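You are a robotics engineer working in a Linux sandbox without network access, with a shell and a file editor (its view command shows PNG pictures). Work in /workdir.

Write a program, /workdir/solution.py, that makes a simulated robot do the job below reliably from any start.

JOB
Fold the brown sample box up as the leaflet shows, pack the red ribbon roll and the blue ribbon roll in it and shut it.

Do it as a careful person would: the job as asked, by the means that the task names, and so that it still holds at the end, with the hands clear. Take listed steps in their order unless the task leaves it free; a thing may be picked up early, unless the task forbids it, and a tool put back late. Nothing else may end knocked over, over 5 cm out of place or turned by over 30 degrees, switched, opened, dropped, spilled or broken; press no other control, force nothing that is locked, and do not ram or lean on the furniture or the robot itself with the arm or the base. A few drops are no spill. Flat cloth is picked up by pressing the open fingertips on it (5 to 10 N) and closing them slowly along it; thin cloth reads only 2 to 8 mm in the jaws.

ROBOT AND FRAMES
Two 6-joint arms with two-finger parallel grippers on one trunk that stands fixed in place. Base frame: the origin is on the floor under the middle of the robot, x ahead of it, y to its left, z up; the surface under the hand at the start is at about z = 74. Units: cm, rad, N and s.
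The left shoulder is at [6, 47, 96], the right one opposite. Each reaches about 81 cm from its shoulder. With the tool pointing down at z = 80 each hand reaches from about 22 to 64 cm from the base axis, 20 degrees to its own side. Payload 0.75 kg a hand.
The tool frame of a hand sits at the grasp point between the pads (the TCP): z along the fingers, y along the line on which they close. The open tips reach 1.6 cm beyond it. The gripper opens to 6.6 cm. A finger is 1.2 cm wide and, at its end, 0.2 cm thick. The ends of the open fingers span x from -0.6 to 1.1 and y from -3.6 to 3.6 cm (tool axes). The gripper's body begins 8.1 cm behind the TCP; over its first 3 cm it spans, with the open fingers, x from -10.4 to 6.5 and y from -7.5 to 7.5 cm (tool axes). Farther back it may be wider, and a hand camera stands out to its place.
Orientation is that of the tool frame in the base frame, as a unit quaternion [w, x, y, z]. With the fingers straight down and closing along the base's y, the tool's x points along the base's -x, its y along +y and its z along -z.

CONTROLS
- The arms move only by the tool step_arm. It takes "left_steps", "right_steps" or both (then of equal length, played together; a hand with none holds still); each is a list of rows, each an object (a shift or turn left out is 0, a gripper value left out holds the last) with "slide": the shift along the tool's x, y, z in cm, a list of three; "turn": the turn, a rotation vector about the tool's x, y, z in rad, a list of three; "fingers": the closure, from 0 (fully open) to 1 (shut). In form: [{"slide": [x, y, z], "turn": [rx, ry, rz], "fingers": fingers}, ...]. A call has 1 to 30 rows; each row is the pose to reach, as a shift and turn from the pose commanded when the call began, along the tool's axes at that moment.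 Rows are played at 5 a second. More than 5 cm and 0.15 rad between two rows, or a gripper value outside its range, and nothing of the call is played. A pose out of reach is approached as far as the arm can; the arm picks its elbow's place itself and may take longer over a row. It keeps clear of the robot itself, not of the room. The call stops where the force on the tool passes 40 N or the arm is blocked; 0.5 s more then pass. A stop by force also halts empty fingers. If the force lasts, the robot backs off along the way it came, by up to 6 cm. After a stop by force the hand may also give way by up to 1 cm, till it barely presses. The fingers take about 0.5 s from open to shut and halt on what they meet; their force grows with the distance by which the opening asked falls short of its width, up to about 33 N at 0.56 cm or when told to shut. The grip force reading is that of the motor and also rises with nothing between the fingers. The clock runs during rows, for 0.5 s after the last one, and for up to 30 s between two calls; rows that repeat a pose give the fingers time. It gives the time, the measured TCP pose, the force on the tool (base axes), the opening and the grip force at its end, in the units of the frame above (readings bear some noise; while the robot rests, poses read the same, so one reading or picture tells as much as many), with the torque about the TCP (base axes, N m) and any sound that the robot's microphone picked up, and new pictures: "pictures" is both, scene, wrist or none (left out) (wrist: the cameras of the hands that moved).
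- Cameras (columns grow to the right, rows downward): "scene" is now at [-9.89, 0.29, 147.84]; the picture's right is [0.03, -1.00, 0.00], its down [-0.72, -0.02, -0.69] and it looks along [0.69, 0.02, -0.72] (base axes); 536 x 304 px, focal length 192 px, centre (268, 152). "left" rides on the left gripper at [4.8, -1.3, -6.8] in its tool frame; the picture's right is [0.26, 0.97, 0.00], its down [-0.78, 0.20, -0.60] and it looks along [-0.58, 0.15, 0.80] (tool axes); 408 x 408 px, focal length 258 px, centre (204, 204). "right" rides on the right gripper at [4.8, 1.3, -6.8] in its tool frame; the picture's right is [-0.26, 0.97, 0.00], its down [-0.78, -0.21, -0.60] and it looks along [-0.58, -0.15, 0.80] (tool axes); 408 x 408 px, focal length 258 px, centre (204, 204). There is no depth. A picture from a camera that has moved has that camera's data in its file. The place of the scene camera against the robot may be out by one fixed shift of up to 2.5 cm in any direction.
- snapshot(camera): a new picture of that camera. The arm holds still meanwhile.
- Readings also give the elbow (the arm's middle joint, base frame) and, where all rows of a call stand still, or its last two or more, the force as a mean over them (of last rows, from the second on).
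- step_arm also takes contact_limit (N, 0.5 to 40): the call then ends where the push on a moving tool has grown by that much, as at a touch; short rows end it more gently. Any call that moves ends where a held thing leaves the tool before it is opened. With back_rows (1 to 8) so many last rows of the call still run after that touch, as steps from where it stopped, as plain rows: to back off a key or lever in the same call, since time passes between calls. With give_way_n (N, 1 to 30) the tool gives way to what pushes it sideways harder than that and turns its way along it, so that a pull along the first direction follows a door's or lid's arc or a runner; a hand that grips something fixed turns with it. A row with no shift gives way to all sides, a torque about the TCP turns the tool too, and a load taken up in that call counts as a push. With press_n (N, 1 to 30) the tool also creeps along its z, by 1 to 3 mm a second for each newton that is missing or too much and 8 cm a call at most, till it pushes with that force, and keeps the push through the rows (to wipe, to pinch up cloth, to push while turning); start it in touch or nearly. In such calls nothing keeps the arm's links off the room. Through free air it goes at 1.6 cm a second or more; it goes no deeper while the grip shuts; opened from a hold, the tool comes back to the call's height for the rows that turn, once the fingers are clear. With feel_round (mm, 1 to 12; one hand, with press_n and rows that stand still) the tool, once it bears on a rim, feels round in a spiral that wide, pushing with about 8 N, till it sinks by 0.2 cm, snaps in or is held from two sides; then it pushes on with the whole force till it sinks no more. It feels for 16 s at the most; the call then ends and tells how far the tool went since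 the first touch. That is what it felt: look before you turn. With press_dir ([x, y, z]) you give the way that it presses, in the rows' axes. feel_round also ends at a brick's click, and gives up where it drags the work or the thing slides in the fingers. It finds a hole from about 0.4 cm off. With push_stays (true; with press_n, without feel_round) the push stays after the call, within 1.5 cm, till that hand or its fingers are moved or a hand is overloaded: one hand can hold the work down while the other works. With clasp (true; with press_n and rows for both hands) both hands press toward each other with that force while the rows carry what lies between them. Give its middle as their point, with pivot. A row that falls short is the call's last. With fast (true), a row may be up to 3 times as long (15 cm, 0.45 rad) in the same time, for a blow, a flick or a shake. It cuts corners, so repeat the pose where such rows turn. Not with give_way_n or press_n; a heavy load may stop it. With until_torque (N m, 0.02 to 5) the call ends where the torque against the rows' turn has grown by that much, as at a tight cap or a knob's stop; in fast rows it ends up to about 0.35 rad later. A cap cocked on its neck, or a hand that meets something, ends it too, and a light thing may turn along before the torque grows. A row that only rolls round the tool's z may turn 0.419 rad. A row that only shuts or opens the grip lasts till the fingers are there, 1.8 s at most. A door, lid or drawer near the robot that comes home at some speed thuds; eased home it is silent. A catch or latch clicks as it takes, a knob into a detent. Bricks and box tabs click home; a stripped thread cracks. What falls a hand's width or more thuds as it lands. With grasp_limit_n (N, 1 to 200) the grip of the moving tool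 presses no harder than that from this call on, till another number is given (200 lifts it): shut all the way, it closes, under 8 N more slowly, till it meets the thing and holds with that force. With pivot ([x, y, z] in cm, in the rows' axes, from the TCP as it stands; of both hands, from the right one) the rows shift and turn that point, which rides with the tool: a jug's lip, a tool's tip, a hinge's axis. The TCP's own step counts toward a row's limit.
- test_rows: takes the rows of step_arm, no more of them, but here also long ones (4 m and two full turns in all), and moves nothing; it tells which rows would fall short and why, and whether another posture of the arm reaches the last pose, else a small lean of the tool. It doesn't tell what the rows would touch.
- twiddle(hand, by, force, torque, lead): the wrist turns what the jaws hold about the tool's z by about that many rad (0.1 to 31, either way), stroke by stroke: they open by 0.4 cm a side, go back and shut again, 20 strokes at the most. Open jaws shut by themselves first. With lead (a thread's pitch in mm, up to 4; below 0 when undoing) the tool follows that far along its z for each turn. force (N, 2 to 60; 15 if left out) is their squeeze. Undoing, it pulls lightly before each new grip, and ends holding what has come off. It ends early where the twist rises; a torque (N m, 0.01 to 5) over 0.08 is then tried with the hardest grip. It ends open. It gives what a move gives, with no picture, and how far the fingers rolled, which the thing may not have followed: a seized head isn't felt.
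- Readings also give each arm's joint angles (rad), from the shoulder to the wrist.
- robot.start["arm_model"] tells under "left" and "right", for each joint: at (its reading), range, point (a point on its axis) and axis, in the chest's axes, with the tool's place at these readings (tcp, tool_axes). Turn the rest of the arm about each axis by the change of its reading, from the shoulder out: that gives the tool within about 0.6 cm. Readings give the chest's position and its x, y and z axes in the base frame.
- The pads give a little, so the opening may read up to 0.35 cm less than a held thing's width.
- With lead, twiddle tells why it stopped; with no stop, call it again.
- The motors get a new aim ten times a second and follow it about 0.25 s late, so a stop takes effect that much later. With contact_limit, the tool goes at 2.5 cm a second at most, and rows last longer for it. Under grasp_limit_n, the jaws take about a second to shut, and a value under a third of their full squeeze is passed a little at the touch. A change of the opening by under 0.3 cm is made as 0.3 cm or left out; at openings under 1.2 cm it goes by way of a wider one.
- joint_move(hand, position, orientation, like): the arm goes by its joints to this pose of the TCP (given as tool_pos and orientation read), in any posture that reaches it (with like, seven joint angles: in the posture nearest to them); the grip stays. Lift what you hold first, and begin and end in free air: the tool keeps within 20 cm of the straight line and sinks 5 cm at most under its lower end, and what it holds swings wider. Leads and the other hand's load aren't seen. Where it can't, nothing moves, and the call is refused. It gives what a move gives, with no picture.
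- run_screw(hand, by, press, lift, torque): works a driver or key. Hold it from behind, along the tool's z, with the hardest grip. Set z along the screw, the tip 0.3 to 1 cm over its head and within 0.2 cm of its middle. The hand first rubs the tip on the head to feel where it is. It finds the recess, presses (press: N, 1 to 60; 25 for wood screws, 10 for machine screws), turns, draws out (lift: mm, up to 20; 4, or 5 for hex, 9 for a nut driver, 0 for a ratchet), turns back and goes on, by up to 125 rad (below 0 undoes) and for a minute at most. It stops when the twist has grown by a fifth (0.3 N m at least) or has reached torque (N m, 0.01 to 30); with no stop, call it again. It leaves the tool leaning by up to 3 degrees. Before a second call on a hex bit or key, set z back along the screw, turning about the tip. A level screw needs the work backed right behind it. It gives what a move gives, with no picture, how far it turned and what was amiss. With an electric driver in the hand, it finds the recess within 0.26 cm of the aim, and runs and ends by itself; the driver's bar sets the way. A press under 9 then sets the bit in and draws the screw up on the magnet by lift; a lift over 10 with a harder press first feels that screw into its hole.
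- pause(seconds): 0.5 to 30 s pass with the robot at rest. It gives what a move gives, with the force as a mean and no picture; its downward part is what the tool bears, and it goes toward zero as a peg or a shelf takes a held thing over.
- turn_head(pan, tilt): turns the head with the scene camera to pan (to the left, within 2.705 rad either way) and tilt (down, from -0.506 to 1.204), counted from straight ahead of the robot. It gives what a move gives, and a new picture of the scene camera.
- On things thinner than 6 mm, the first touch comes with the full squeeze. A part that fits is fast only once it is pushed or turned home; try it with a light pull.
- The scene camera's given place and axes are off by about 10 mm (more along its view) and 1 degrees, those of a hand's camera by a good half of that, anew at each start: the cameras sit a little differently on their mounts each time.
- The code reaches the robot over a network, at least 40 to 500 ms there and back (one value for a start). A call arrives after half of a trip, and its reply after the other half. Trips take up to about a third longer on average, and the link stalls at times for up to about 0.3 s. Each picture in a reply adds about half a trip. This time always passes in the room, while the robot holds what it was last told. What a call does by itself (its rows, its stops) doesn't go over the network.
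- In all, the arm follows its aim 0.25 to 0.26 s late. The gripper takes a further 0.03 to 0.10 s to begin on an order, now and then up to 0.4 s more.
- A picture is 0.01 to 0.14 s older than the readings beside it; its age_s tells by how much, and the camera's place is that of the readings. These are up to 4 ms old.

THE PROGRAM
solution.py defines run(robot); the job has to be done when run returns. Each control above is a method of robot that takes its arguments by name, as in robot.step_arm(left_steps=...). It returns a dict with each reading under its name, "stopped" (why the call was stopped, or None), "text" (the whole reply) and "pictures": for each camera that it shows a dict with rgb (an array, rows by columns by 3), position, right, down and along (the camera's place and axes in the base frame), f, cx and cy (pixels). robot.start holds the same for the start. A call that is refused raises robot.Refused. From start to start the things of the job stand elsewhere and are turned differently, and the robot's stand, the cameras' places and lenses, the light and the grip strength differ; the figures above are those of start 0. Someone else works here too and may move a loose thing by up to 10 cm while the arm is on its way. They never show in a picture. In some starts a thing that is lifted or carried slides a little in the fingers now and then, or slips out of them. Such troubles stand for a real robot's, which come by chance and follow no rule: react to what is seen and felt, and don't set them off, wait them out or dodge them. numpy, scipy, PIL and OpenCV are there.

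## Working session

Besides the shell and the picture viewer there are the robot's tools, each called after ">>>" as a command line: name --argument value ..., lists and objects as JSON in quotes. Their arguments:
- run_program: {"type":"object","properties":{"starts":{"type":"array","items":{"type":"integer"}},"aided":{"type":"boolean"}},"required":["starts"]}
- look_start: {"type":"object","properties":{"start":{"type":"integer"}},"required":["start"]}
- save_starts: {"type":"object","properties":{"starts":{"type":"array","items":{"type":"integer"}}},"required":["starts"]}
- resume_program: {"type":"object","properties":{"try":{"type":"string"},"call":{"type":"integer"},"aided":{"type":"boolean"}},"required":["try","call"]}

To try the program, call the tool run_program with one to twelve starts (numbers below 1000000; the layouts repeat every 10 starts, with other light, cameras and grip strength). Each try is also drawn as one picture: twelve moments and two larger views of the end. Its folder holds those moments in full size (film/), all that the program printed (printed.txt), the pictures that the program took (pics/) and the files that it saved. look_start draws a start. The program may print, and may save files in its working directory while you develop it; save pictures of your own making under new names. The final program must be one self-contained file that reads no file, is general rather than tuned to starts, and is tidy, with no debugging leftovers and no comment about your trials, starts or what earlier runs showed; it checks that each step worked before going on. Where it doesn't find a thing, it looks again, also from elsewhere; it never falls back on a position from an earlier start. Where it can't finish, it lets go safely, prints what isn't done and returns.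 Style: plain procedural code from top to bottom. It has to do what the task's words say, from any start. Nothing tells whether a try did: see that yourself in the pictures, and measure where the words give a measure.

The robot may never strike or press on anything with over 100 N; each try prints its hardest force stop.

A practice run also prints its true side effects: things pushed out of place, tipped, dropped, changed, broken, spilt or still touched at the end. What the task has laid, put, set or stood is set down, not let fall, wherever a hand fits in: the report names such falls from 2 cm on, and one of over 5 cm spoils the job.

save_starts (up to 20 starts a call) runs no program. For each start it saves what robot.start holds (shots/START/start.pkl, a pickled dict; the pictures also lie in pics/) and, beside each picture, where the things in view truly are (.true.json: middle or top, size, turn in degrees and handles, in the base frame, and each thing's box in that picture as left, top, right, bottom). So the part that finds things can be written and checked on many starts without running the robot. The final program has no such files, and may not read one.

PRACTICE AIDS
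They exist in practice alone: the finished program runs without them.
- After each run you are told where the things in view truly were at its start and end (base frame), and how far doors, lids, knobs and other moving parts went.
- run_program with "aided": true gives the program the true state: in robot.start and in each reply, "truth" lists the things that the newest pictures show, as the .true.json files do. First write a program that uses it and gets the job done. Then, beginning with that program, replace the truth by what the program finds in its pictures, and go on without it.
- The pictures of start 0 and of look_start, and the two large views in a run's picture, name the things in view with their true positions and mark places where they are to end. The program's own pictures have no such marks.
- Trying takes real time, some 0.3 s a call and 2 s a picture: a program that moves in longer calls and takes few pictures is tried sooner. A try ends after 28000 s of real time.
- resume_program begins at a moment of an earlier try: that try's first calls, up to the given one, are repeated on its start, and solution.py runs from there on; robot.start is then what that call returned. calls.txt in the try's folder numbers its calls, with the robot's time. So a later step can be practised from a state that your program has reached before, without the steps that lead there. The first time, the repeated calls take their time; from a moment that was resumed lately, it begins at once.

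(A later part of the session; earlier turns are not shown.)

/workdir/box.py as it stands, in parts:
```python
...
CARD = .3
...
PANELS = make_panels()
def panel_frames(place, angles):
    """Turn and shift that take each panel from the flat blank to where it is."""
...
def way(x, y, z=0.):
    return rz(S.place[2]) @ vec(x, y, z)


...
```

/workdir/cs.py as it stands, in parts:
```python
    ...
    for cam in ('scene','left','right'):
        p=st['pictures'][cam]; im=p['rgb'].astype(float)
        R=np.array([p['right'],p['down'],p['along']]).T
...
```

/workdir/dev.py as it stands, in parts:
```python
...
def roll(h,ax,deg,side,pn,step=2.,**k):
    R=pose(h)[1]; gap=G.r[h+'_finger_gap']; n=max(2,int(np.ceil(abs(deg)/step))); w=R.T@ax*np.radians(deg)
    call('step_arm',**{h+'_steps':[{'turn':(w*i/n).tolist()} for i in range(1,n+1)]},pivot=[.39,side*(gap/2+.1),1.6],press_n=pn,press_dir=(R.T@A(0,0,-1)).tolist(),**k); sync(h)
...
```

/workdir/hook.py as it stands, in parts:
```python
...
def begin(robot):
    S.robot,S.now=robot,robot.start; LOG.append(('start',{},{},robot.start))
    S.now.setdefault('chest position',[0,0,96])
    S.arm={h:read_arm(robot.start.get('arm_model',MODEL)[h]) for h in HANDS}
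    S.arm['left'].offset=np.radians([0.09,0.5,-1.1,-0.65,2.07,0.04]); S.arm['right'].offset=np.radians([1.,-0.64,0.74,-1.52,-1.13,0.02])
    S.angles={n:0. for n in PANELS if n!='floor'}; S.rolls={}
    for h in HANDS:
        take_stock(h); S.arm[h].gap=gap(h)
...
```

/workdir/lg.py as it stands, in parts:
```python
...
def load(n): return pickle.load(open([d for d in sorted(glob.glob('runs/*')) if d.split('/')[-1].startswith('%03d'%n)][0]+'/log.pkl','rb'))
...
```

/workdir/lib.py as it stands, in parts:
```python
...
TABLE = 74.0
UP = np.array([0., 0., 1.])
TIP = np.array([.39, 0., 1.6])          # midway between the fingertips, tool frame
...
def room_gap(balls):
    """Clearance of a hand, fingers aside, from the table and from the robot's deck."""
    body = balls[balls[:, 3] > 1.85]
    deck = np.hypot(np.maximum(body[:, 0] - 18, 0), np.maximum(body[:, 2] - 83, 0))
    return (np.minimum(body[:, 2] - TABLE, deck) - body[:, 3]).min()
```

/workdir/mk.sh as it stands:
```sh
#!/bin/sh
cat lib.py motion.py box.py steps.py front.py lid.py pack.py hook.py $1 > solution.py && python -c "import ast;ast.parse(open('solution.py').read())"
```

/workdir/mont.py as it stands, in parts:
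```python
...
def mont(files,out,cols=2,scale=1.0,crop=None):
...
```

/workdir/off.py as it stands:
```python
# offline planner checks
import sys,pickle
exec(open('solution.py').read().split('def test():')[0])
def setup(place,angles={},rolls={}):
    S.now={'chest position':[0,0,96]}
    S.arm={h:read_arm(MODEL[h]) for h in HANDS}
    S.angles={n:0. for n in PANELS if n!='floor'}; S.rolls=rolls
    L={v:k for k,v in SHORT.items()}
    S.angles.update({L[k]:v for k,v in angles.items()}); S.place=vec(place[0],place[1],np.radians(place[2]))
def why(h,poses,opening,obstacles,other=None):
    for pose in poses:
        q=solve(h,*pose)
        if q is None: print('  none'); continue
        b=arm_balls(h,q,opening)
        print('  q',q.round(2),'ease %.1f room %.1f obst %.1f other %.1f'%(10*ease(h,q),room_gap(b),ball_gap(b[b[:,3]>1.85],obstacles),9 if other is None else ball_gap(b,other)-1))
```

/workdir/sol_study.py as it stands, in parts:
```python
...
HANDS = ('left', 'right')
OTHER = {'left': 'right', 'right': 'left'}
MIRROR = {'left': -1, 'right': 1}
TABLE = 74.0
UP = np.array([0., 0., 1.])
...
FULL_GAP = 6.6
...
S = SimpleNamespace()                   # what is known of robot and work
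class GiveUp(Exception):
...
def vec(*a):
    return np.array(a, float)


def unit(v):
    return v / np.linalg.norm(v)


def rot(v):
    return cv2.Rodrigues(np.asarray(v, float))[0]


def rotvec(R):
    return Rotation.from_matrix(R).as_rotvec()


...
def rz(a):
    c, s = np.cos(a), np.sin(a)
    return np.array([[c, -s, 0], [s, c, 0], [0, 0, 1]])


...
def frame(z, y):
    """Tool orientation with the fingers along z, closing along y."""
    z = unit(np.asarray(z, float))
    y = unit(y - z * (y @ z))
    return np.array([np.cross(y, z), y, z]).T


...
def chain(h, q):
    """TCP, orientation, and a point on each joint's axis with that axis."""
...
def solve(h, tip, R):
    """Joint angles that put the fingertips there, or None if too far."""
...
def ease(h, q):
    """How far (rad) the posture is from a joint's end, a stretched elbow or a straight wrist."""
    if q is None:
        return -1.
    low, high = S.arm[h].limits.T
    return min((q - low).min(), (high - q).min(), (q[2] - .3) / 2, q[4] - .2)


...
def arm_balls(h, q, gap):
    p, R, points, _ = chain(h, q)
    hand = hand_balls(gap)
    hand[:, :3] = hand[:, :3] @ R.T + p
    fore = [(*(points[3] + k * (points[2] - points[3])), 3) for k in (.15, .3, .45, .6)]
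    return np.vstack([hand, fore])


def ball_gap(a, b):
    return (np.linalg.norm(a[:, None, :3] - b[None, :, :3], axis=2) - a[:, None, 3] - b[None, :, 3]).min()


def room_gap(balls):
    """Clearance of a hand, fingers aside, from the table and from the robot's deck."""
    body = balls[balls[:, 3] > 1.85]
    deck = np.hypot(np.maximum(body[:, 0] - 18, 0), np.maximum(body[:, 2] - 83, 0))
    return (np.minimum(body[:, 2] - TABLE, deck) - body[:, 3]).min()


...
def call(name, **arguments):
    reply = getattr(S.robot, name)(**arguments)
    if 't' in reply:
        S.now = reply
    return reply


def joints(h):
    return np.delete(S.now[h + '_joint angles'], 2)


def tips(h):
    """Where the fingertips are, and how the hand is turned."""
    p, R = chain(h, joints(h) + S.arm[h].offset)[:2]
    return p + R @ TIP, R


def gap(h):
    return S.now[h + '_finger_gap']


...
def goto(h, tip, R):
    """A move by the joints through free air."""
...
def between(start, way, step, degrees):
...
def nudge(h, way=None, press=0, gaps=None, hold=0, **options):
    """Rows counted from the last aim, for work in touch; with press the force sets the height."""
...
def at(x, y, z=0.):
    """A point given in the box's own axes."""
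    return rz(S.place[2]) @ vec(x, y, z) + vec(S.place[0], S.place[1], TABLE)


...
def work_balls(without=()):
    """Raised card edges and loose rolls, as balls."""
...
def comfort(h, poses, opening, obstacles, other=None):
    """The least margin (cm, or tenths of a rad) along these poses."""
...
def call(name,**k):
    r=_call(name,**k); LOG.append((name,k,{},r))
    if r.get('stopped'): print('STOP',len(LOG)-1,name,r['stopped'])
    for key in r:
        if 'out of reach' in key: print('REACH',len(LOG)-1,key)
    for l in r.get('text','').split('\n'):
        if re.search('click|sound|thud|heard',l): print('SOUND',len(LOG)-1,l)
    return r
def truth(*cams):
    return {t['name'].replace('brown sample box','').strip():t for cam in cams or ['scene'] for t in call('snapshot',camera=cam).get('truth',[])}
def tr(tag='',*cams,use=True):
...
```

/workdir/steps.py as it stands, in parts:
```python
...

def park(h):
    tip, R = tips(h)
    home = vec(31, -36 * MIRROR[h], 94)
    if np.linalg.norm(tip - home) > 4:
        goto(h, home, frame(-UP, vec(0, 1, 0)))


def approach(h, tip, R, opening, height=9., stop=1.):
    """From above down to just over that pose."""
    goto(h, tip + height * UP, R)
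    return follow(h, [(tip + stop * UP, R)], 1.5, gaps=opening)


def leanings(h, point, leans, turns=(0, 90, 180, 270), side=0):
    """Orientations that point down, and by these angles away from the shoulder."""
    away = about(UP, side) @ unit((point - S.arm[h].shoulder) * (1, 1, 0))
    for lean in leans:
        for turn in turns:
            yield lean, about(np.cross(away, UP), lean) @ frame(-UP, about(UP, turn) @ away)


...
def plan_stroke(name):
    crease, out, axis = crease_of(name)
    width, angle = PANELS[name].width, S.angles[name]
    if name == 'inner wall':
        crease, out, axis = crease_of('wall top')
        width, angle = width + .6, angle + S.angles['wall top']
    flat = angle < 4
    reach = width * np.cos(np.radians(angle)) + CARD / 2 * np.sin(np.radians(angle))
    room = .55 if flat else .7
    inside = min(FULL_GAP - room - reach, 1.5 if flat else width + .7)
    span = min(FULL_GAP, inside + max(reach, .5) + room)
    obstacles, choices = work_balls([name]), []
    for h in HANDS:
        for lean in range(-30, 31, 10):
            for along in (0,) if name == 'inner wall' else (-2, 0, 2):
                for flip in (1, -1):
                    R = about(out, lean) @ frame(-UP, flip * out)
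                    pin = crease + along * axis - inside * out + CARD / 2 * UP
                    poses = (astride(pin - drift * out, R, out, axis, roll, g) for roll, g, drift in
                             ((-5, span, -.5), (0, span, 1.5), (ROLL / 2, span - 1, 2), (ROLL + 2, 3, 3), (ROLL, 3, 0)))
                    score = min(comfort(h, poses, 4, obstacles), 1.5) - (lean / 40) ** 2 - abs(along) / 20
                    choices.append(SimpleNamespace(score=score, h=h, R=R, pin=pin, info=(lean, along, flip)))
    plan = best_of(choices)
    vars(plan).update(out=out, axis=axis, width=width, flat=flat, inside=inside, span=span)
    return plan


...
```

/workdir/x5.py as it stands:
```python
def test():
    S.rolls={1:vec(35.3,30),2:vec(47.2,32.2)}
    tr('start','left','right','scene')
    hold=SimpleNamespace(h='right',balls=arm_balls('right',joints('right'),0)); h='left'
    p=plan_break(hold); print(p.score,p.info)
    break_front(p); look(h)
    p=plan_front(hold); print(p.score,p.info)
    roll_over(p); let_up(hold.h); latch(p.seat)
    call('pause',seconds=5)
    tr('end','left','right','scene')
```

View /workdir/v/a.png

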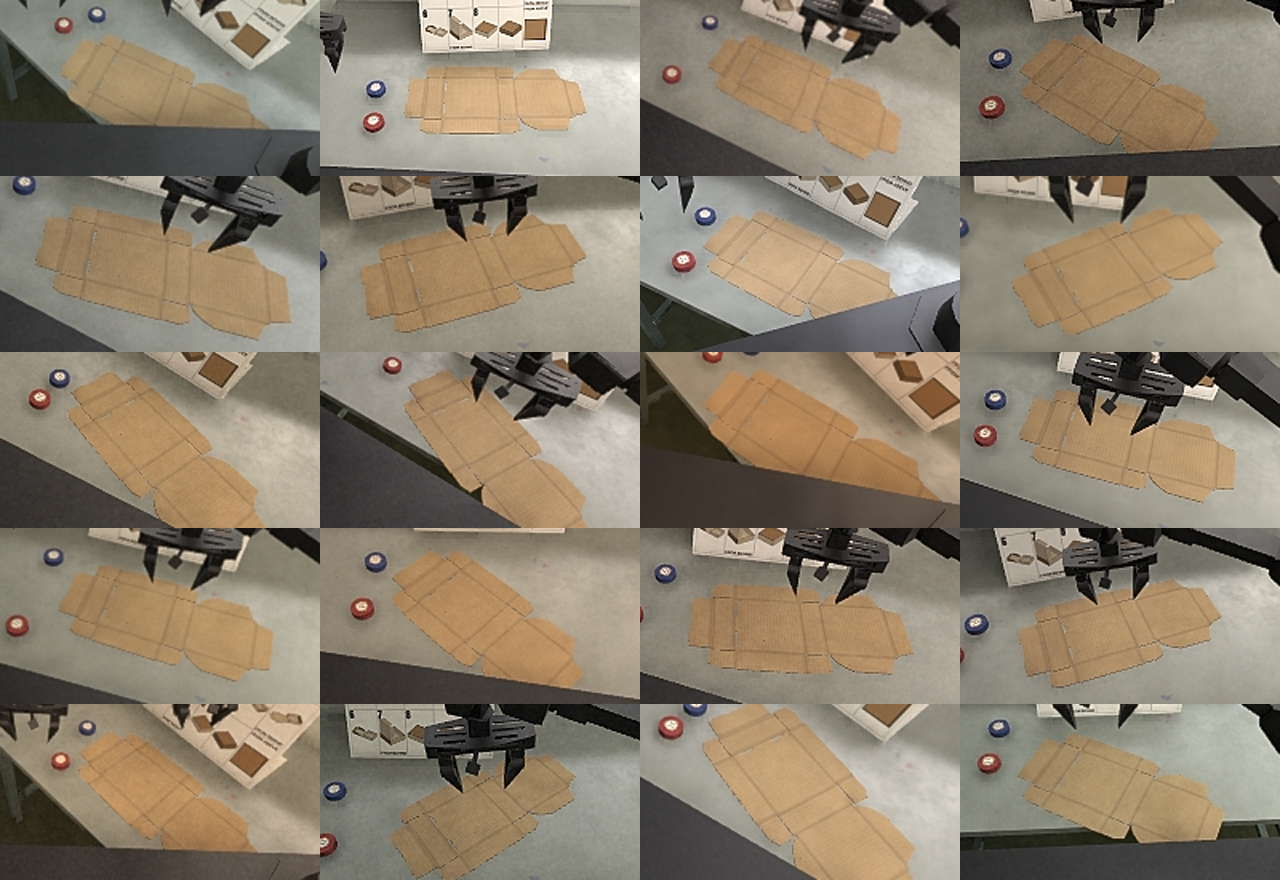

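```bash
cd /workdir
cat > see.py <<'E'


# ---------------------------------------------------------------- matching the box to pictures
# The box's state is one vector: x, y, turn, then the angle of each crease. The cameras' errors are
# another: turn and shift of the scene camera, then turn, shift and joint offsets for each hand.

HINGES = list(PANELS)[1:]
CAMERAS = {'scene': slice(0, 6), 'left': slice(6, 18), 'right': slice(18, 30)}
ERROR_SPREAD = np.array([.02] * 3 + [2.] * 3 + ([.012] * 3 + [.4] * 3 + [.02] * 6) * 2)
WARM = .22          # log of red over blue, halfway from the table to the card


def make_rim():
    """Points along all edges of the panels: the panel's number, the point, and the ways along and out."""
    rim = []
    for k, (name, panel) in enumerate(PANELS.items()):
        for a, b in zip(panel.outline, np.roll(panel.outline, -1, 0)):
            n = int(np.linalg.norm(b - a) / .9) or 1
            for point in np.linspace(a, b, 2 * n + 1)[1::2]:
                tab = name == 'inner wall' and point[1] < -18.4 and 2.5 < abs(point[0]) < 5.9
                rim.append((k, point - (0, .28 * tab, 0), unit(b - a), np.cross(unit(b - a), UP)))
    return [np.array(column) for column in zip(*rim)]


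RIM_PANEL, RIM_POINT, RIM_ALONG, RIM_OUT = make_rim()
CORNERS = np.array([np.pad(p.outline, ((0, 7 - len(p.outline)), (0, 0)), 'edge') for p in PANELS.values()])
SPANS = np.roll(CORNERS, -1, 1) - CORNERS
FENCES = np.dstack([-SPANS[..., 1], SPANS[..., 0], np.cross(CORNERS, SPANS)[..., 2]])


def box_state():
    return np.r_[S.place, [S.angles[name] for name in HINGES]]


def stacked_frames(state):
    R, p = zip(*panel_frames(state[:3], dict(zip(HINGES, state[3:]))).values())
    return np.array(R), np.array(p)


def eye(view, errors=None):
    """A camera's axes and place, corrected."""
    e = (S.errors if errors is None else errors)[CAMERAS[view.camera]]
    if view.camera == 'scene':
        return view.R @ rot(e[:3]), view.p + e[3:]
    tcp, R = chain(view.camera, view.q + e[6:])[:2]
    return R @ view.R @ rot(e[:3]), tcp + R @ (view.p + e[3:6])


def pixels(view, seen):
    """Where points given in the camera's axes show."""
    return view.centre + view.f * seen[..., :2] / np.maximum(seen[..., 2:], 1)


def project(view, points):
    return pixels(view, (points - view.eye[1]) @ view.eye[0])


def ground(view, uv, height=0.):
    """The points at this height over the table that show at these pixels."""
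    ray = np.insert((uv - view.centre) / view.f, 2, 1, -1) @ view.eye[0].T
    return view.eye[1] + ray * (TABLE + height - view.eye[1][2]) / np.minimum(ray[..., 2:], -.01)


def sample(image, uv):
    uv = uv.astype(np.float32)
    return cv2.remap(image, uv[..., 0], uv[..., 1], cv2.INTER_LINEAR)


def robot_mask(view, shape):
    mask = np.zeros(shape, np.uint8)
    for h in HANDS:
        q = joints(h) + S.arm[h].offset
        points = chain(h, q)[2]
        upper = np.c_[np.linspace(points[2], points[1], 9), np.full(9, 4.)]
        fore = np.c_[np.linspace(points[2], points[3], 9), np.full(9, 3.5)]
        balls = np.vstack([arm_balls(h, q, gap(h)), upper, fore])
        seen = (balls[:, :3] - view.eye[1]) @ view.eye[0]
        for uv, depth, radius in zip(pixels(view, seen), seen[:, 2], balls[:, 3]):
            if depth > radius + 1.5:
                cv2.circle(mask, (int(uv[0]), int(uv[1])), int(view.f * radius / depth), 1, -1)
    return mask > 0


def digest(camera, shot):
    """A picture with the table made grey: where it shows card, where surely none, and its edges."""
    view = SimpleNamespace(camera=camera, f=shot['f'], centre=vec(shot['cx'], shot['cy']) - .5,
                           R=np.array([shot['right'], shot['down'], shot['along']]).T, p=vec(*shot['position']))
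    if camera != 'scene':
        view.q = joints(camera)
        tcp, R = chain(camera, view.q)[:2]
        view.R, view.p = R.T @ view.R, R.T @ (view.p - tcp)
    view.eye = eye(view)
    rgb = cv2.GaussianBlur(shot['rgb'].astype(np.float32), (0, 0), .6) + 4
    hidden = robot_mask(view, rgb.shape[:2])
    spots = ground(view, np.dstack(np.mgrid[:rgb.shape[0], :rgb.shape[1]][::-1]))
    near = rgb[~hidden & (np.hypot(spots[..., 0] - 45, spots[..., 1] / 2) < 24) & (rgb[..., 1] > 85)]
    for limit in (1.4, 1.2):
        grey = near[near[:, 0] / near[:, 2] < limit]
        if len(grey) > 500:
            S.white[camera] = np.median(grey, 0)
        near = near * 1
        break
    view.rgb = rgb = rgb / S.white[camera]
    view.warm = np.log(rgb[..., 0] / rgb[..., 2])
    yellow = np.log(rgb[..., 1] / rgb[..., 2]) - .57 * view.warm
    card = (view.warm > WARM) & (np.abs(yellow) < .06 + .15 * view.warm) & (rgb[..., 0] > .27)
    clear = (np.abs(view.warm) <= WARM) & (rgb[..., 1] > .5)
    view.card = (card * 1. - clear).astype(np.float32) * ~hidden
    view.stray = cv2.dilate(((rgb[..., 0] < .2) | hidden).astype(np.float32), np.ones((5, 5)))
    shade = np.log(rgb[..., 1])
    gx, gy = (cv2.Sobel(shade, -1, *d, scale=.125) for d in ((1, 0), (0, 1)))
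    view.edges = cv2.GaussianBlur(np.dstack([gx * gx, 2 * gx * gy, gy * gy]), (0, 0), .8)
    view.scale = view.f / np.linalg.norm(view.eye[1] - vec(42, 0, TABLE))
    return view


def picture(camera):
    return digest(camera, call('snapshot', camera=camera)['pictures'][camera])


def silhouette(view, frames):
    R, p = frames
    mask = np.zeros(view.card.shape, np.uint8)
    for corners in project(view, CORNERS @ R.transpose(0, 2, 1) + p[:, None]):
        cv2.fillConvexPoly(mask, (16 * corners).astype(np.int32), 1, shift=4)
    return mask


def nearest_hits(rays, R, p):
    """The panel that each ray meets first and at what multiple of the ray; all in the camera's axes."""
    local, origin = rays @ R, -np.einsum('ki,kij->kj', p, R)
    t = (CARD / 2 - origin[:, 2:]) / (local[..., 2] + 1e-9)
    hits = origin[:, None] + t[..., None] * local
    hits[..., 2] = 1
    t[(t < 0) | ((FENCES @ hits.transpose(0, 2, 1)).min(1) < -1e-6)] = np.inf
    return t.argmin(0), t.min(0)


def visible_edges(view, frames):
    """The edge points that should show: against the table, or against card that faces another way."""
    R, p = view.eye[0].T @ frames[0], (frames[1] - view.eye[1]) @ view.eye[0]
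    own = R[RIM_PANEL]
    point, along, out = (np.einsum('nij,nj->ni', own, v) for v in (RIM_POINT, RIM_ALONG, RIM_OUT))
    point += p[RIM_PANEL]
    far = np.linalg.norm(point, axis=1)
    across = np.cross(point, along)
    length = np.linalg.norm(across, axis=1) + 1e-9
    across *= (np.sign((across * out).sum(1)) / length)[:, None]
    face = np.sign((across * own[..., 2]).sum(1)) * CARD / 2
    panel, t = nearest_hits(np.vstack([point + .5 * across, point - .02 * across]), R, p)
    beyond, (depth, before) = panel[:len(point)], (t.reshape(2, -1) - 1) * far
    normal = across[:, :2] / (np.linalg.norm(across[:, :2], axis=1, keepdims=True) + 1e-9)
    outer = np.isinf(depth)
    inner = ~outer & (depth > -.8) & (np.abs((R[beyond, :, 2] * own[..., 2]).sum(1)) < .87)
    shown = (outer | inner) & (before > -.5) & (point[:, 2] > 5)
    face *= outer
    uv = pixels(view, point + face[:, None] * own[..., 2])
    return SimpleNamespace(panel=RIM_PANEL[shown], point=(RIM_POINT + face[:, None] * UP)[shown], uv=uv[shown],
                           normal=normal[shown], outer=outer[shown], length=(length / far)[shown])


def edge_strength(view, uv, normal):
    x, y = normal[..., 0], normal[..., 1]
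    energy = (sample(view.edges, uv) * np.stack([x * x, x * y, y * y], -1)).sum(-1)
    return np.sqrt(np.maximum(energy, 0))


def agreement(views, state):
    """How well a state fits the pictures, in square cm of card."""
    frames, total = stacked_frames(state), 0
    for view in views:
        total += cv2.sumElems(view.card * silhouette(view, frames))[0] / view.scale ** 2
        edges = visible_edges(view, frames)
        if len(edges.uv):
            strength = np.minimum(edge_strength(view, edges.uv[None], edges.normal[None])[0] / .06, 1) - .45
            seen = (sample(view.stray, edges.uv[None])[0] < .5) * np.abs(sample(view.card, edges.uv[None])[0])
            total += (strength * seen * edges.length)[~edges.outer].sum()
    return total


def align(view, state):
    """The shift in the picture at which the box's outline fits best, and how well."""
    mask = silhouette(view, stacked_frames(state))
    x, y, w, h = cv2.boundingRect(mask)
    if w * h == 0:
        return 0, np.zeros(2)
    reach = 50
    field = np.pad(view.card, reach)[y:y + h + 2 * reach, x:x + w + 2 * reach]
    fits = cv2.matchTemplate(field, mask[y:y + h, x:x + w].astype(np.float32), cv2.TM_CCORR)
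    _, best, _, where = cv2.minMaxLoc(fits)
    return best, vec(*where) - reach


def measure_edges(view, frames, reach, shift):
    """For each edge point, the nearest such edge in the picture."""
    edges = visible_edges(view, frames)
    if not len(edges.uv):
        return edges
    steps = np.arange(-reach - 2.5, reach + 2.6, .5)
    uv = edges.uv[:, None] + shift + edges.normal[:, None] * steps[:, None]
    warm, card = sample(view.warm, uv) - WARM, sample(view.card, uv)
    strength = edge_strength(view, uv, edges.normal[:, None])
    before, here, after = strength[:, 4:-6], strength[:, 5:-5], strength[:, 6:-4]
    crossing = (warm[:, 5:-5] > 0) & (warm[:, 6:-4] <= 0) & (card[:, 2:-8] > .5) & (card[:, 10:] < -.5)
    peak = ((here > before) & (here >= after) & (here > np.maximum(.03, .6 * here.max(1, keepdims=True)))
            & (sample(view.stray, uv)[:, 5:-5] < .5) & (card[:, :-10] + card[:, 10:] > .5))
    outer = edges.outer[:, None]
    part = np.where(outer, warm[:, 5:-5] / (warm[:, 5:-5] - warm[:, 6:-4] + 1e-9),
                    (before - after) / 2 / (before - 2 * here + after - 1e-9))
    offsets = np.where(np.where(outer, crossing, peak), steps[5:-5] + .5 * part, np.inf)
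    offset = offsets[np.arange(len(offsets)), np.abs(offsets).argmin(1)]
    found = np.isfinite(offset)
    edges.uv = edges.uv + shift + edges.normal * np.where(found, offset, 0)[:, None]
    return SimpleNamespace(**{key: value[found] for key, value in vars(edges).items()})


def refine(views, state, spread, reaches, calibrating=False, shifts=None):
    """Least squares on the edges. Returns the state and the median miss in pixels."""
    free, first, old = spread > 0, state, S.errors
    count, z = free.sum(), np.zeros(free.sum() + calibrating * len(old))

    def unpack(z):
        state = first.copy()
        state[free] += z[:count] * spread[free]
        return state, old + z[count:] * ERROR_SPREAD if calibrating else old

    def misses(z):
        state, errors = unpack(z)
        R, p = stacked_frames(state)
        for view, edges in found:
            axes, place = eye(view, errors) if calibrating else view.eye
            points = np.einsum('nij,nj->ni', R[edges.panel], edges.point) + p[edges.panel]
            yield ((pixels(view, (points - place) @ axes) - edges.uv) * edges.normal).sum(1)

    def residuals(z):
        return np.concatenate([z[:count], S.known @ z[count:] if calibrating else [], weights * np.concatenate(list(misses(z)))])

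    for reach in reaches:
        state, S.errors = unpack(z)
        found = []
        for k, view in enumerate(views):
            view.eye = eye(view)
            found.append((view, measure_edges(view, stacked_frames(state), max(2, round(reach * view.scale)),
                                              shifts[k] if shifts else 0)))
        shifts = None
        trust = np.concatenate([np.where(e.outer, 1, .5) * e.length / (.6 + .15 * v.scale) for v, e in found])
        width = np.concatenate([np.full(len(e.uv), .3 + reach * v.scale / 4) for v, e in found])
        for _ in range(3):
            miss = np.concatenate(list(misses(z)))
            weights = trust / np.sqrt(1 + (miss / (width + np.median(np.abs(miss)))) ** 2)
            now = residuals(z)
            slopes = np.array([residuals(z + step) - now for step in 1e-4 * np.eye(len(z))]).T / 1e-4
            z = z - np.linalg.lstsq(slopes, now, rcond=None)[0]
    state, S.errors = unpack(z)
    for view in views:
        view.eye = eye(view)
    covariance = np.linalg.inv(slopes.T @ slopes)
    if calibrating:
        S.known = np.linalg.cholesky(np.linalg.inv(covariance[count:, count:])).T
        for h in HANDS:
            S.arm[h].offset = S.errors[CAMERAS[h]][6:]
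    S.debug = [(v.camera, len(m), round(float(np.median(np.abs(m))), 2)) if len(m) else v.camera for v, m in zip(views, misses(z))]
    return state, np.median(np.abs(miss))


def search(view, state, turns):
    """The best place for the box, far and wide, in one picture."""
    best, choice = -np.inf, state
    for turn in turns:
        trial = state.copy()
        trial[2] += np.radians(turn)
        for _ in range(3):
            score, shift = align(view, trial)
            middle = vec(*trial[:2], TABLE)
            trial[:2] = ground(view, project(view, middle) + shift)[:2]
        if score > best:
            best, choice = score, trial
    return choice
E
sed -i 's/box.py steps.py/box.py see.py steps.py/' mk.sh; ./mk.sh x5.py
cat > v1.py <<'E'
from off import *
import json,glob,time
def vsetup():
    S.errors=np.zeros(30); S.known=np.eye(30); S.white={c:vec(150,150,150) for c in CAMERAS}
def draw(view,state,sc=1,crop=False):
    im=np.clip(view.rgb[...,::-1]*150,0,255).astype(np.uint8).copy()
    im[...,1][view.card==0]//=2
    im=cv2.resize(im,None,fx=sc,fy=sc,interpolation=cv2.INTER_CUBIC)
    e=visible_edges(view,stacked_frames(state))
    for uv,o in zip((e.uv+.5)*sc,e.outer): cv2.circle(im,(int(uv[0]),int(uv[1])),1,(0,0,255) if o else (255,255,0),-1)
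    if crop:
        c=((project(view,vec(*state[:2],TABLE)+rz(state[2])@vec(0,7,3)))*sc).astype(int); w,h=int(90*sc),int(55*sc)
        im=np.pad(im,((h,h),(w,w),(0,0)))[c[1]:c[1]+2*h,c[0]:c[0]+2*w]
    return im
if __name__=='__main__':
  from mont import mont
  ims=[]
  for s in range(20):
    st=pickle.load(open(f'shots/{s}/start.pkl','rb'))
    T=[t for f in glob.glob(f'shots/{s}/pics/*.true.json') for t in json.load(open(f))['things']]
    b=[t for t in T if t['name']=='brown sample box'][0]
    setup((42,0,0)); S.now=st; vsetup(); t0=time.time()
    v=digest('scene',st['pictures']['scene'])
    x=search(v,box_state(),range(0,360,10))
    y,m=refine([v],x,np.r_[2,2,.1,np.zeros(14)],(2,1,.5))
    print(s,(x[:2]-b['centre'][:2]).round(1),(y[:2]-b['centre'][:2]).round(1),round((np.degrees(y[2])-b['yaw']+180)%360-180,1),S.debug,'%.1fs'%(time.time()-t0))
    ims.append(draw(v,y,2,True))
  mont(ims,'v/a.png',4,1)
E
python v1.py
```

```text
0 [0.3 4.7] [0.2 4.5] 19.4 [('scene', 33, 0.6)] 0.2s
1 [ 0.2 -3.8] [ 0. -4.] -0.4 [('scene', 150, 0.35)] 0.1s
2 [1.8 1.2] [2.1 1. ] 0.4 [('scene', 148, 0.3)] 0.2s
3 [0.3 1.2] [0.3 1.6] -0.3 [('scene', 122, 0.47)] 0.2s
4 [1.3 0.6] [1.1 0.8] 0.5 [('scene', 136, 0.33)] 0.3s
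5 [2.6 0.7] [2.2 0.8] -0.1 [('scene', 125, 1.33)] 0.2s
6 [1.1 0.4] [0.9 0.1] 1.1 [('scene', 117, 0.44)] 0.1s
7 [ 2.9 -0.5] [ 2.8 -0.4] 0.2 [('scene', 139, 0.44)] 0.2s
8 [-0.5  0.1] [-0.8  0.3] -0.1 [('scene', 132, 0.19)] 0.3s
9 [ 1.  -1.6] [ 1.  -1.8] -0.7 [('scene', 83, 0.21)] 0.3s
10 [1.6 1.2] [1.7 0.9] 19.5 [('scene', 36, 0.82)] 0.2s
11 [ 3.  -0.9] [ 2.4 -1. ] 0.8 [('scene', 127, 0.56)] 0.2s
12 [ 1.3 -0.5] [ 1.8 -0.4] 0.5 [('scene', 141, 0.32)] 0.2s
13 [ 1.9 -0.3] [ 1.6 -0.5] -0.4 [('scene', 122, 0.37)] 0.2s
14 [-2.   0.8] [-1.3  0.7] 1.8 [('scene', 144, 0.25)] 0.2s
15 [-0.4  0. ] [-0.5 -0.2] -0.2 [('scene', 130, 0.12)] 0.1s
16 [ 1.8 -0.1] [1.5 0. ] 1.0 [('scene', 119, 0.24)] 0.2s
17 [-2.  -2.2] [-2.3 -2. ] -1.4 [('scene', 122, 0.22)] 0.2s
18 [2.  0.3] [1.5 0. ] -0.1 [('scene', 106, 0.65)] 0.3s
19 [3.4 0.5] [3.9 1.6] -0.5 [('scene', 88, 0.84)] 0.2s
```

```bash
cd /workdir && python - <<'E'
s=open('see.py').read()
s=s.replace("""    hidden = robot_mask(view, rgb.shape[:2])
    spots = ground(view, np.dstack(np.mgrid[:rgb.shape[0], :rgb.shape[1]][::-1]))
    near = rgb[~hidden & (np.hypot(spots[..., 0] - 45, spots[..., 1] / 2) < 24) & (rgb[..., 1] > 85)]
    for limit in (1.4, 1.2):
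        grey = near[near[:, 0] / near[:, 2] < limit]
        if len(grey) > 500:
            S.white[camera] = np.median(grey, 0)
        near = near * 1
        break
""","""    grid = np.dstack(np.mgrid[:rgb.shape[0], :rgb.shape[1]][::-1])
    hidden = robot_mask(view, rgb.shape[:2]) | (ground(view, grid, DECK[1] - TABLE)[..., 0] < DECK[0] + 1)
    spots = ground(view, grid)
    grey = rgb[~hidden & (np.hypot(spots[..., 0] - 45, spots[..., 1] / 2) < 24) & (rgb[..., 1] > 85)
               & (rgb[..., 0] < 1.43 * rgb[..., 2])]
    if len(grey) > 500:
        S.white[camera] = np.median(grey, 0)
""")
open('see.py','w').write(s)
s=open('lib.py').read()
s=s.replace("UP = np.array([0., 0., 1.])","DECK = 18., 83.                         # front and top of the robot's own deck\nUP = np.array([0., 0., 1.])")
s=s.replace("body[:, 0] - 18, 0), np.maximum(body[:, 2] - 83, 0)","body[:, 0] - DECK[0], 0), np.maximum(body[:, 2] - DECK[1], 0)")
open('lib.py','w').write(s)
E
./mk.sh x5.py; python v1.py
```

```text
0 [-0.1  0.5] [-0.2  0.6] -0.2 [('scene', 87, 0.15)] 0.2s
1 [ 0.2 -3.8] [ 0. -4.] -0.4 [('scene', 150, 0.36)] 0.1s
2 [1.8 1.2] [2.1 1. ] 0.4 [('scene', 149, 0.3)] 0.1s
3 [0.3 1.2] [0.3 1.7] -0.3 [('scene', 117, 0.34)] 0.2s
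4 [1.3 0.6] [1.1 0.8] 0.5 [('scene', 136, 0.35)] 0.2s
5 [2.6 0.7] [2.2 0.8] -0.1 [('scene', 125, 1.33)] 0.3s
6 [1. 0.] [0.9 0.2] 0.9 [('scene', 114, 0.37)] 0.2s
7 [ 2.9 -0.5] [ 2.8 -0.4] 0.2 [('scene', 139, 0.44)] 0.2s
8 [-0.5  0.1] [-0.7  0.4] -0.1 [('scene', 120, 0.21)] 0.2s
9 [ 1.  -1.6] [ 1.  -1.8] -0.8 [('scene', 84, 0.21)] 0.2s
10 [ 1.5 -2.3] [ 1.4 -2.3] 0.5 [('scene', 88, 0.17)] 0.2s
11 [ 3.  -0.9] [ 2.4 -1. ] 0.8 [('scene', 127, 0.55)] 0.2s
12 [ 1.3 -0.5] [ 1.8 -0.4] 0.5 [('scene', 141, 0.32)] 0.2s
13 [ 1.9 -0.3] [ 1.6 -0.5] -0.4 [('scene', 121, 0.37)] 0.2s
14 [-2.   0.8] [-1.3  0.7] 1.8 [('scene', 144, 0.25)] 0.2s
15 [-0.4  0. ] [-0.5 -0.2] -0.2 [('scene', 130, 0.12)] 0.1s
16 [ 1.8 -0.1] [1.5 0. ] 0.9 [('scene', 118, 0.23)] 0.2s
17 [-2.  -2.2] [-2.3 -2. ] -1.4 [('scene', 122, 0.23)] 0.2s
18 [2.  0.3] [1.5 0.1] -0.1 [('scene', 111, 0.7)] 0.2s
19 [3.4 0.5] [3.9 1.6] -0.4 [('scene', 87, 0.81)] 0.2s
```

View /workdir/v/a.png

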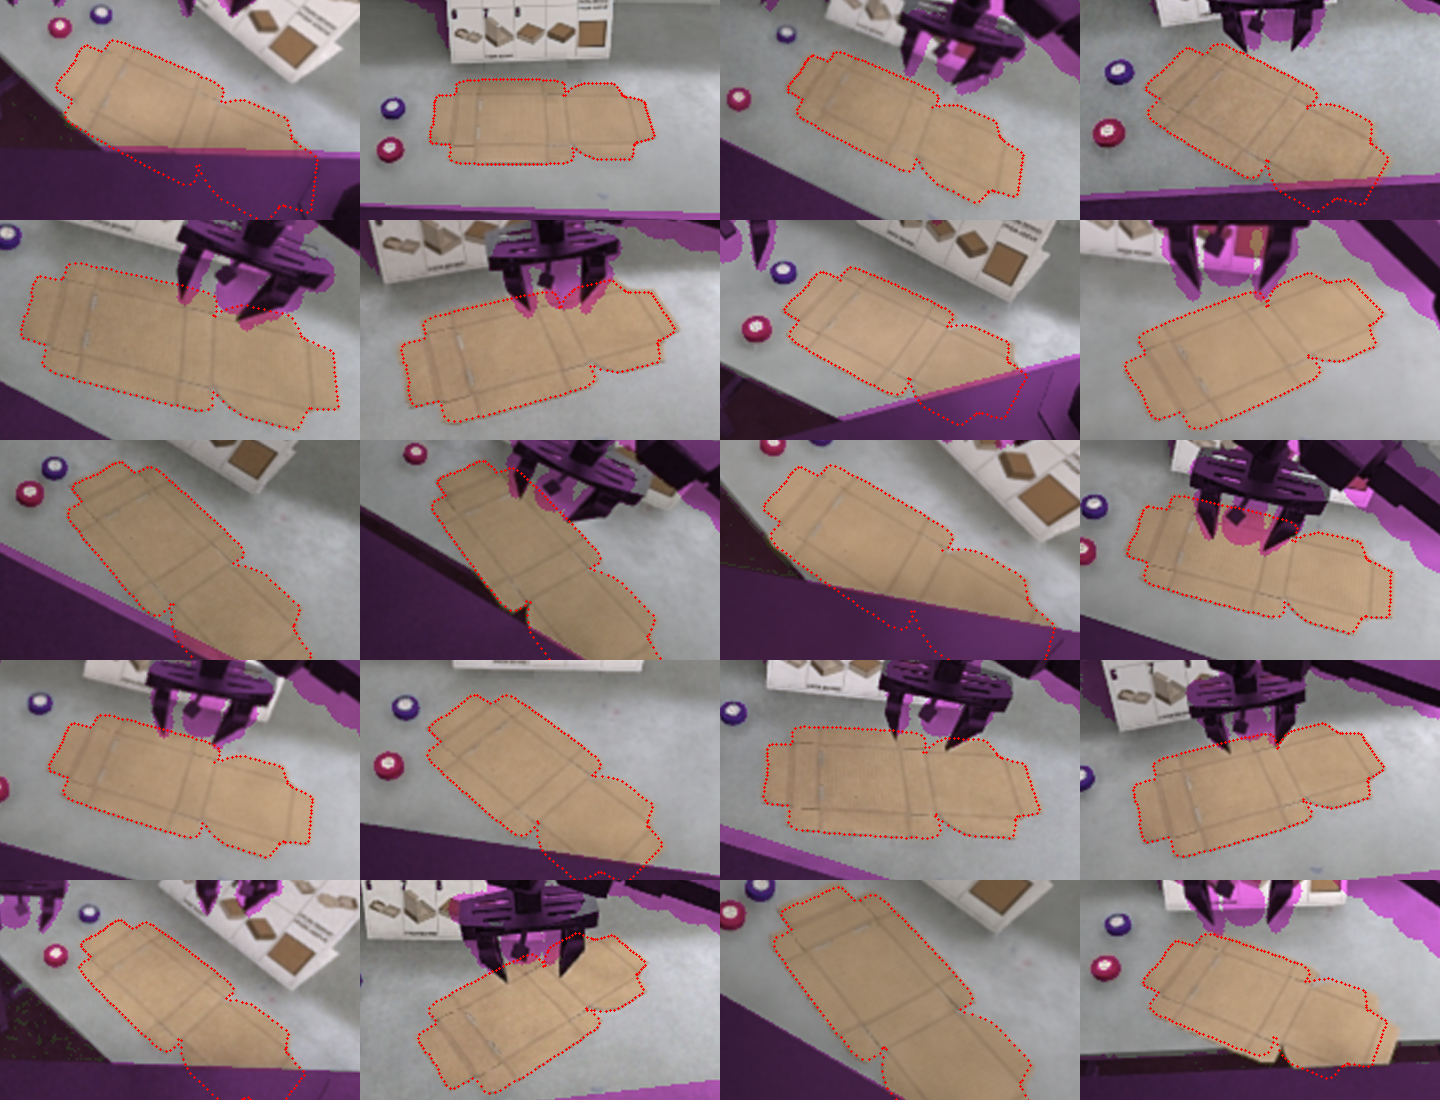

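```bash
cd /workdir && cat > look.py <<'E'


# ---------------------------------------------------------------- looking

GAZE = unit(vec(-.13, 0, 1))            # the part of a hand's picture that its fingers leave clear
LOOKOUT = {'left': vec(33, 31, 97), 'right': vec(33, -36, 99)}
PLACE_SPREAD = vec(1, 1, .1)


def travel(h, tip, R):
    """A move through free air, by way of a higher place if the work or the other hand is in between."""
    other = OTHER[h]
    obstacles = np.vstack([work_balls(), arm_balls(other, joints(other) + S.arm[other].offset, gap(other))])
    start, first, last = tips(h), joints(h) + S.arm[h].offset, solve(h, tip, R)
    if last is None:
        raise GiveUp('a place is out of reach of the %s arm' % h)

    def clearance(qs):
        path = np.vstack([np.linspace(a, b, 9)[1:] for a, b in zip(qs, qs[1:])])[:-1]
        return min(min(ball_gap(b, obstacles), (b[:, 2] - b[:, 3]).min() - TABLE, room_gap(b))
                   for b in (arm_balls(h, q, gap(h)) for q in path))

    routes = [[]]
    for rise in (5, 10, 16):
        for back in (0, 8):
            shift = rise * UP - back * MIRROR[h] * vec(0, 1, 0) * -1 * -1
            routes += [[(start[0] + shift, start[1])], [(tip + shift, R)], [(start[0] + shift, start[1]), (tip + shift, R)]]
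    best, choice = -np.inf, []
    for route in routes:
        qs = [solve(h, *pose) for pose in route]
        if all(ease(h, q) > 0 for q in qs):
            room = clearance([first, *qs, last])
            if room > best + .3:
                best, choice = room, route
            if best > 2.5:
                break
    for pose in choice + [(tip, R)]:
        goto(h, *pose)


def gazing(target, tip, right):
    """The hand's orientation that shows the target from this place."""
    return frame(target - tip, right) @ frame(GAZE, vec(0, 1, 0)).T


def park(h):
    """Out of the way, with open fingers and the box in view."""
    tip = LOOKOUT[h]
    R = gazing(at(0, 3 + 4 * MIRROR[h], 2), tip, vec(MIRROR[h] * -1, 0, 0))
    if np.linalg.norm(tips(h)[0] - tip) > 3 or np.linalg.norm(rotvec(tips(h)[1].T @ R)) > .15:
        travel(h, tip, R)
    if gap(h) < FULL_GAP - .3:
        nudge(h, gaps=FULL_GAP, hold=1)


def calibration_poses(h, count):
    """Views of the blank in postures as unlike each other as can be."""
    obstacles, poses, postures = work_balls(), [], []
    for target in (at(0, -9), at(0, 6), at(0, 23)):
        for side in (-60, 0, 60):
            for lean, R in leanings(h, target, (0, 20, 40, 55), side=side):
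                for distance in (17, 26):
                    pose = target - distance * R @ GAZE, R
                    if comfort(h, [pose], FULL_GAP, obstacles) > 1.5 and pose[0][2] > TABLE + 11:
                        poses.append(pose)
                        postures.append(solve(h, *pose) * (2, 2, 2, 1, 1.5, .7))
                        break
    postures = np.array(postures)
    chosen = [np.linalg.norm(postures - postures.mean(0), axis=1).argmin()]
    while len(chosen) < count:
        chosen.append(np.linalg.norm(postures[:, None] - postures[chosen], axis=2).min(1).argmax())
    return [poses[k] for k in sorted(chosen, key=lambda k: postures[k][5])]


def calibrate(count):
    """Find the errors of the cameras and the joints from many views of the box."""
    views = []
    for h in HANDS:
        for pose in calibration_poses(h, count):
            travel(h, *pose)
            call('pause', seconds=.5)
            views.append(picture(h))
        park(h)
        views.append(picture(h))
    views.append(picture('scene'))
    state = box_state()
    shifts = [align(view, state)[1] for view in views]
    spread = np.r_[3 * PLACE_SPREAD, np.where(state[3:] > 3, 5, 0)]
    state, miss = refine(views, state, spread, (1.5, 1.2, .8, .5, .4), True, shifts)
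    accept(state)
    return miss


def accept(state):
    S.place, S.angles = state[:3].copy(), dict(zip(HINGES, state[3:]))
E
python - <<'E'
s=open('/workdir/steps.py').read()
a=s.index('def park(h):'); b=s.index('def approach')
s=s[:a]+s[b:]
open('/workdir/steps.py','w').write(s)
s=open('/workdir/hook.py').read()
s=s.replace("""    S.arm['left'].offset=np.radians([0.09,0.5,-1.1,-0.65,2.07,0.04]); S.arm['right'].offset=np.radians([1.,-0.64,0.74,-1.52,-1.13,0.02])
""","""    S.errors=np.zeros(30); S.known=np.eye(30); S.white={c:vec(150,150,150) for c in CAMERAS}; S.place=vec(42,0,np.pi)
""")
open('/workdir/hook.py','w').write(s)
E
sed -i 's/see.py steps.py/see.py look.py steps.py/' mk.sh
cat > x1.py <<'E'
def test():
    shot=call('turn_head',pan=0,tilt=.92)['pictures']['scene']
    v=digest('scene',shot)
    accept(search(v,box_state(),range(0,360,10)))
    for h in HANDS: park(h)
    print(calibrate(7),S.debug)
    print(S.place[:2],np.degrees(S.place[2])); e=S.errors
    for h in HANDS: x=e[CAMERAS[h]]; print(h,np.degrees(x[:3]),x[3:6],np.degrees(x[6:]))
    print(np.degrees(e[:3]),e[3:6])
E
./mk.sh x1.py; cat > v2.py <<'E'
from v1 import *
for place in ((45.9,3.9,-178),(32.7,-18.6,151),(41.6,-20.1,130),(44.5,-2,-150),(41,6.5,152)):
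    setup(place)
    for h in HANDS:
        tip=LOOKOUT[h]
        print(place,h,[round(10*ease(h,solve(h,tip,gazing(at(0,3+4*MIRROR[h],2),tip,vec(s,0,0)))),1) for s in (1,-1)],gazing(at(0,3+4*MIRROR[h],2),tip,vec(-MIRROR[h],0,0))[:,0])
        P=calibration_poses(h,7)
        if place[0] in (45.9,41.6):
            for p in P: print('   ',p[0].round(),solve(h,*p).round(1))
E
python v2.py
```

```text
(45.9, 3.9, -178) left [np.float64(6.0), np.float64(5.2)] [-0.05  0.72 -0.7 ]
    [27.  3. 89.] [ 1.5  0.7  1.4 -0.9  1.5 -2.6]
    [50. 36. 86.] [-0.1  0.7  1.5  0.9  1.4 -2.2]
    [27. 24. 89.] [ 0.9 -0.3  2.8 -2.7  0.4 -1.9]
    [41.  4. 89.] [ 0.9  0.5  1.4 -0.   0.9  0. ]
    [32. 29. 89.] [ 0.5 -0.3  2.8  2.7  0.4  1.9]
    [23. -6. 86.] [ 1.6  0.9  1.  -0.9  1.5  2. ]
    [53. 33. 89.] [-0.1  0.7  1.4  0.9  1.5  2.6]
(45.9, 3.9, -178) right [np.float64(6.1), np.float64(6.9)] [-0.04 -0.67 -0.74]
    [26.  5. 89.] [ 1.5  0.9  1.  -0.9  1.5 -2.8]
    [ 48. -42.  86.] [-0.3  0.6  1.6  0.9  1.4 -2.3]
    [ 27. -28.  89.] [ 0.9 -0.4  2.9 -2.6  0.4 -2. ]
    [ 45. -20.  91.] [0.6 0.5 1.4 0.  1.3 0. ]
    [ 31. -34.  89.] [ 0.3 -0.4  2.9  2.6  0.4  2. ]
    [24.  3. 86.] [ 1.6  0.8  1.2 -0.9  1.5  2. ]
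    [ 56. -21.  89.] [0.2 0.9 1.  0.9 1.5 2.8]
(32.7, -18.6, 151) left [np.float64(7.9), np.float64(7.3)] [-0.    0.51 -0.86]
(32.7, -18.6, 151) right [np.float64(7.5), np.float64(7.6)] [ 0.02 -0.95 -0.32]
(41.6, -20.1, 130) left [np.float64(6.7), np.float64(6.1)] [-0.02  0.5  -0.87]
    [ 24. -18.  94.] [ 1.3  0.7  1.   0.1  0.7 -1.7]
    [44. -4. 87.] [ 0.9  0.6  1.4  0.1  0.4 -1.6]
    [ 21. -23.  86.] [ 1.4  1.   0.8  0.   0.7 -0. ]
    [ 32. -12.  86.] [ 1.2  0.7  1.3 -0.   0.4  0. ]
    [ 31. -15.  87.] [ 1.2  0.7  1.2 -0.   0.5  1.6]
    [41. -7. 87.] [ 1.   0.6  1.4 -0.1  0.4  1.6]
    [ 17. -19.  94.] [ 1.4  0.7  1.  -0.1  0.7  1.7]
(41.6, -20.1, 130) right [np.float64(8.8), np.float64(9.2)] [-0.02 -0.95 -0.33]
    [ 26. -58.  86.] [-0.9  0.4  2.1  0.5  1.6 -2.8]
    [  8. -41.  94.] [-2.9 -0.9  2.8 -0.2  1.9 -1.9]
    [ 30. -25.  89.] [ 0.9 -0.2  2.8 -2.7  0.4 -1.8]
    [ 35. -25.  91.] [ 0.6  0.1  1.9  0.   1.1 -0. ]
    [ 34. -30.  89.] [ 0.5 -0.2  2.8  2.7  0.4  1.8]
    [ 29. -56.  89.] [-0.8  0.3  2.1  0.5  1.6  2. ]
    [  3. -25.  86.] [ 2.1  0.4  2.1 -0.5  1.6  2.8]
(44.5, -2, -150) left [np.float64(6.5), np.float64(5.6)] [-0.04  0.65 -0.76]
(44.5, -2, -150) right [np.float64(5.7), np.float64(6.6)] [-0.05 -0.72 -0.69]
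(41, 6.5, 152) left [np.float64(7.0), np.float64(6.1)] [-0.03  0.75 -0.66]
(41, 6.5, 152) right [np.float64(7.4), np.float64(8.2)] [-0.01 -0.64 -0.77]
```

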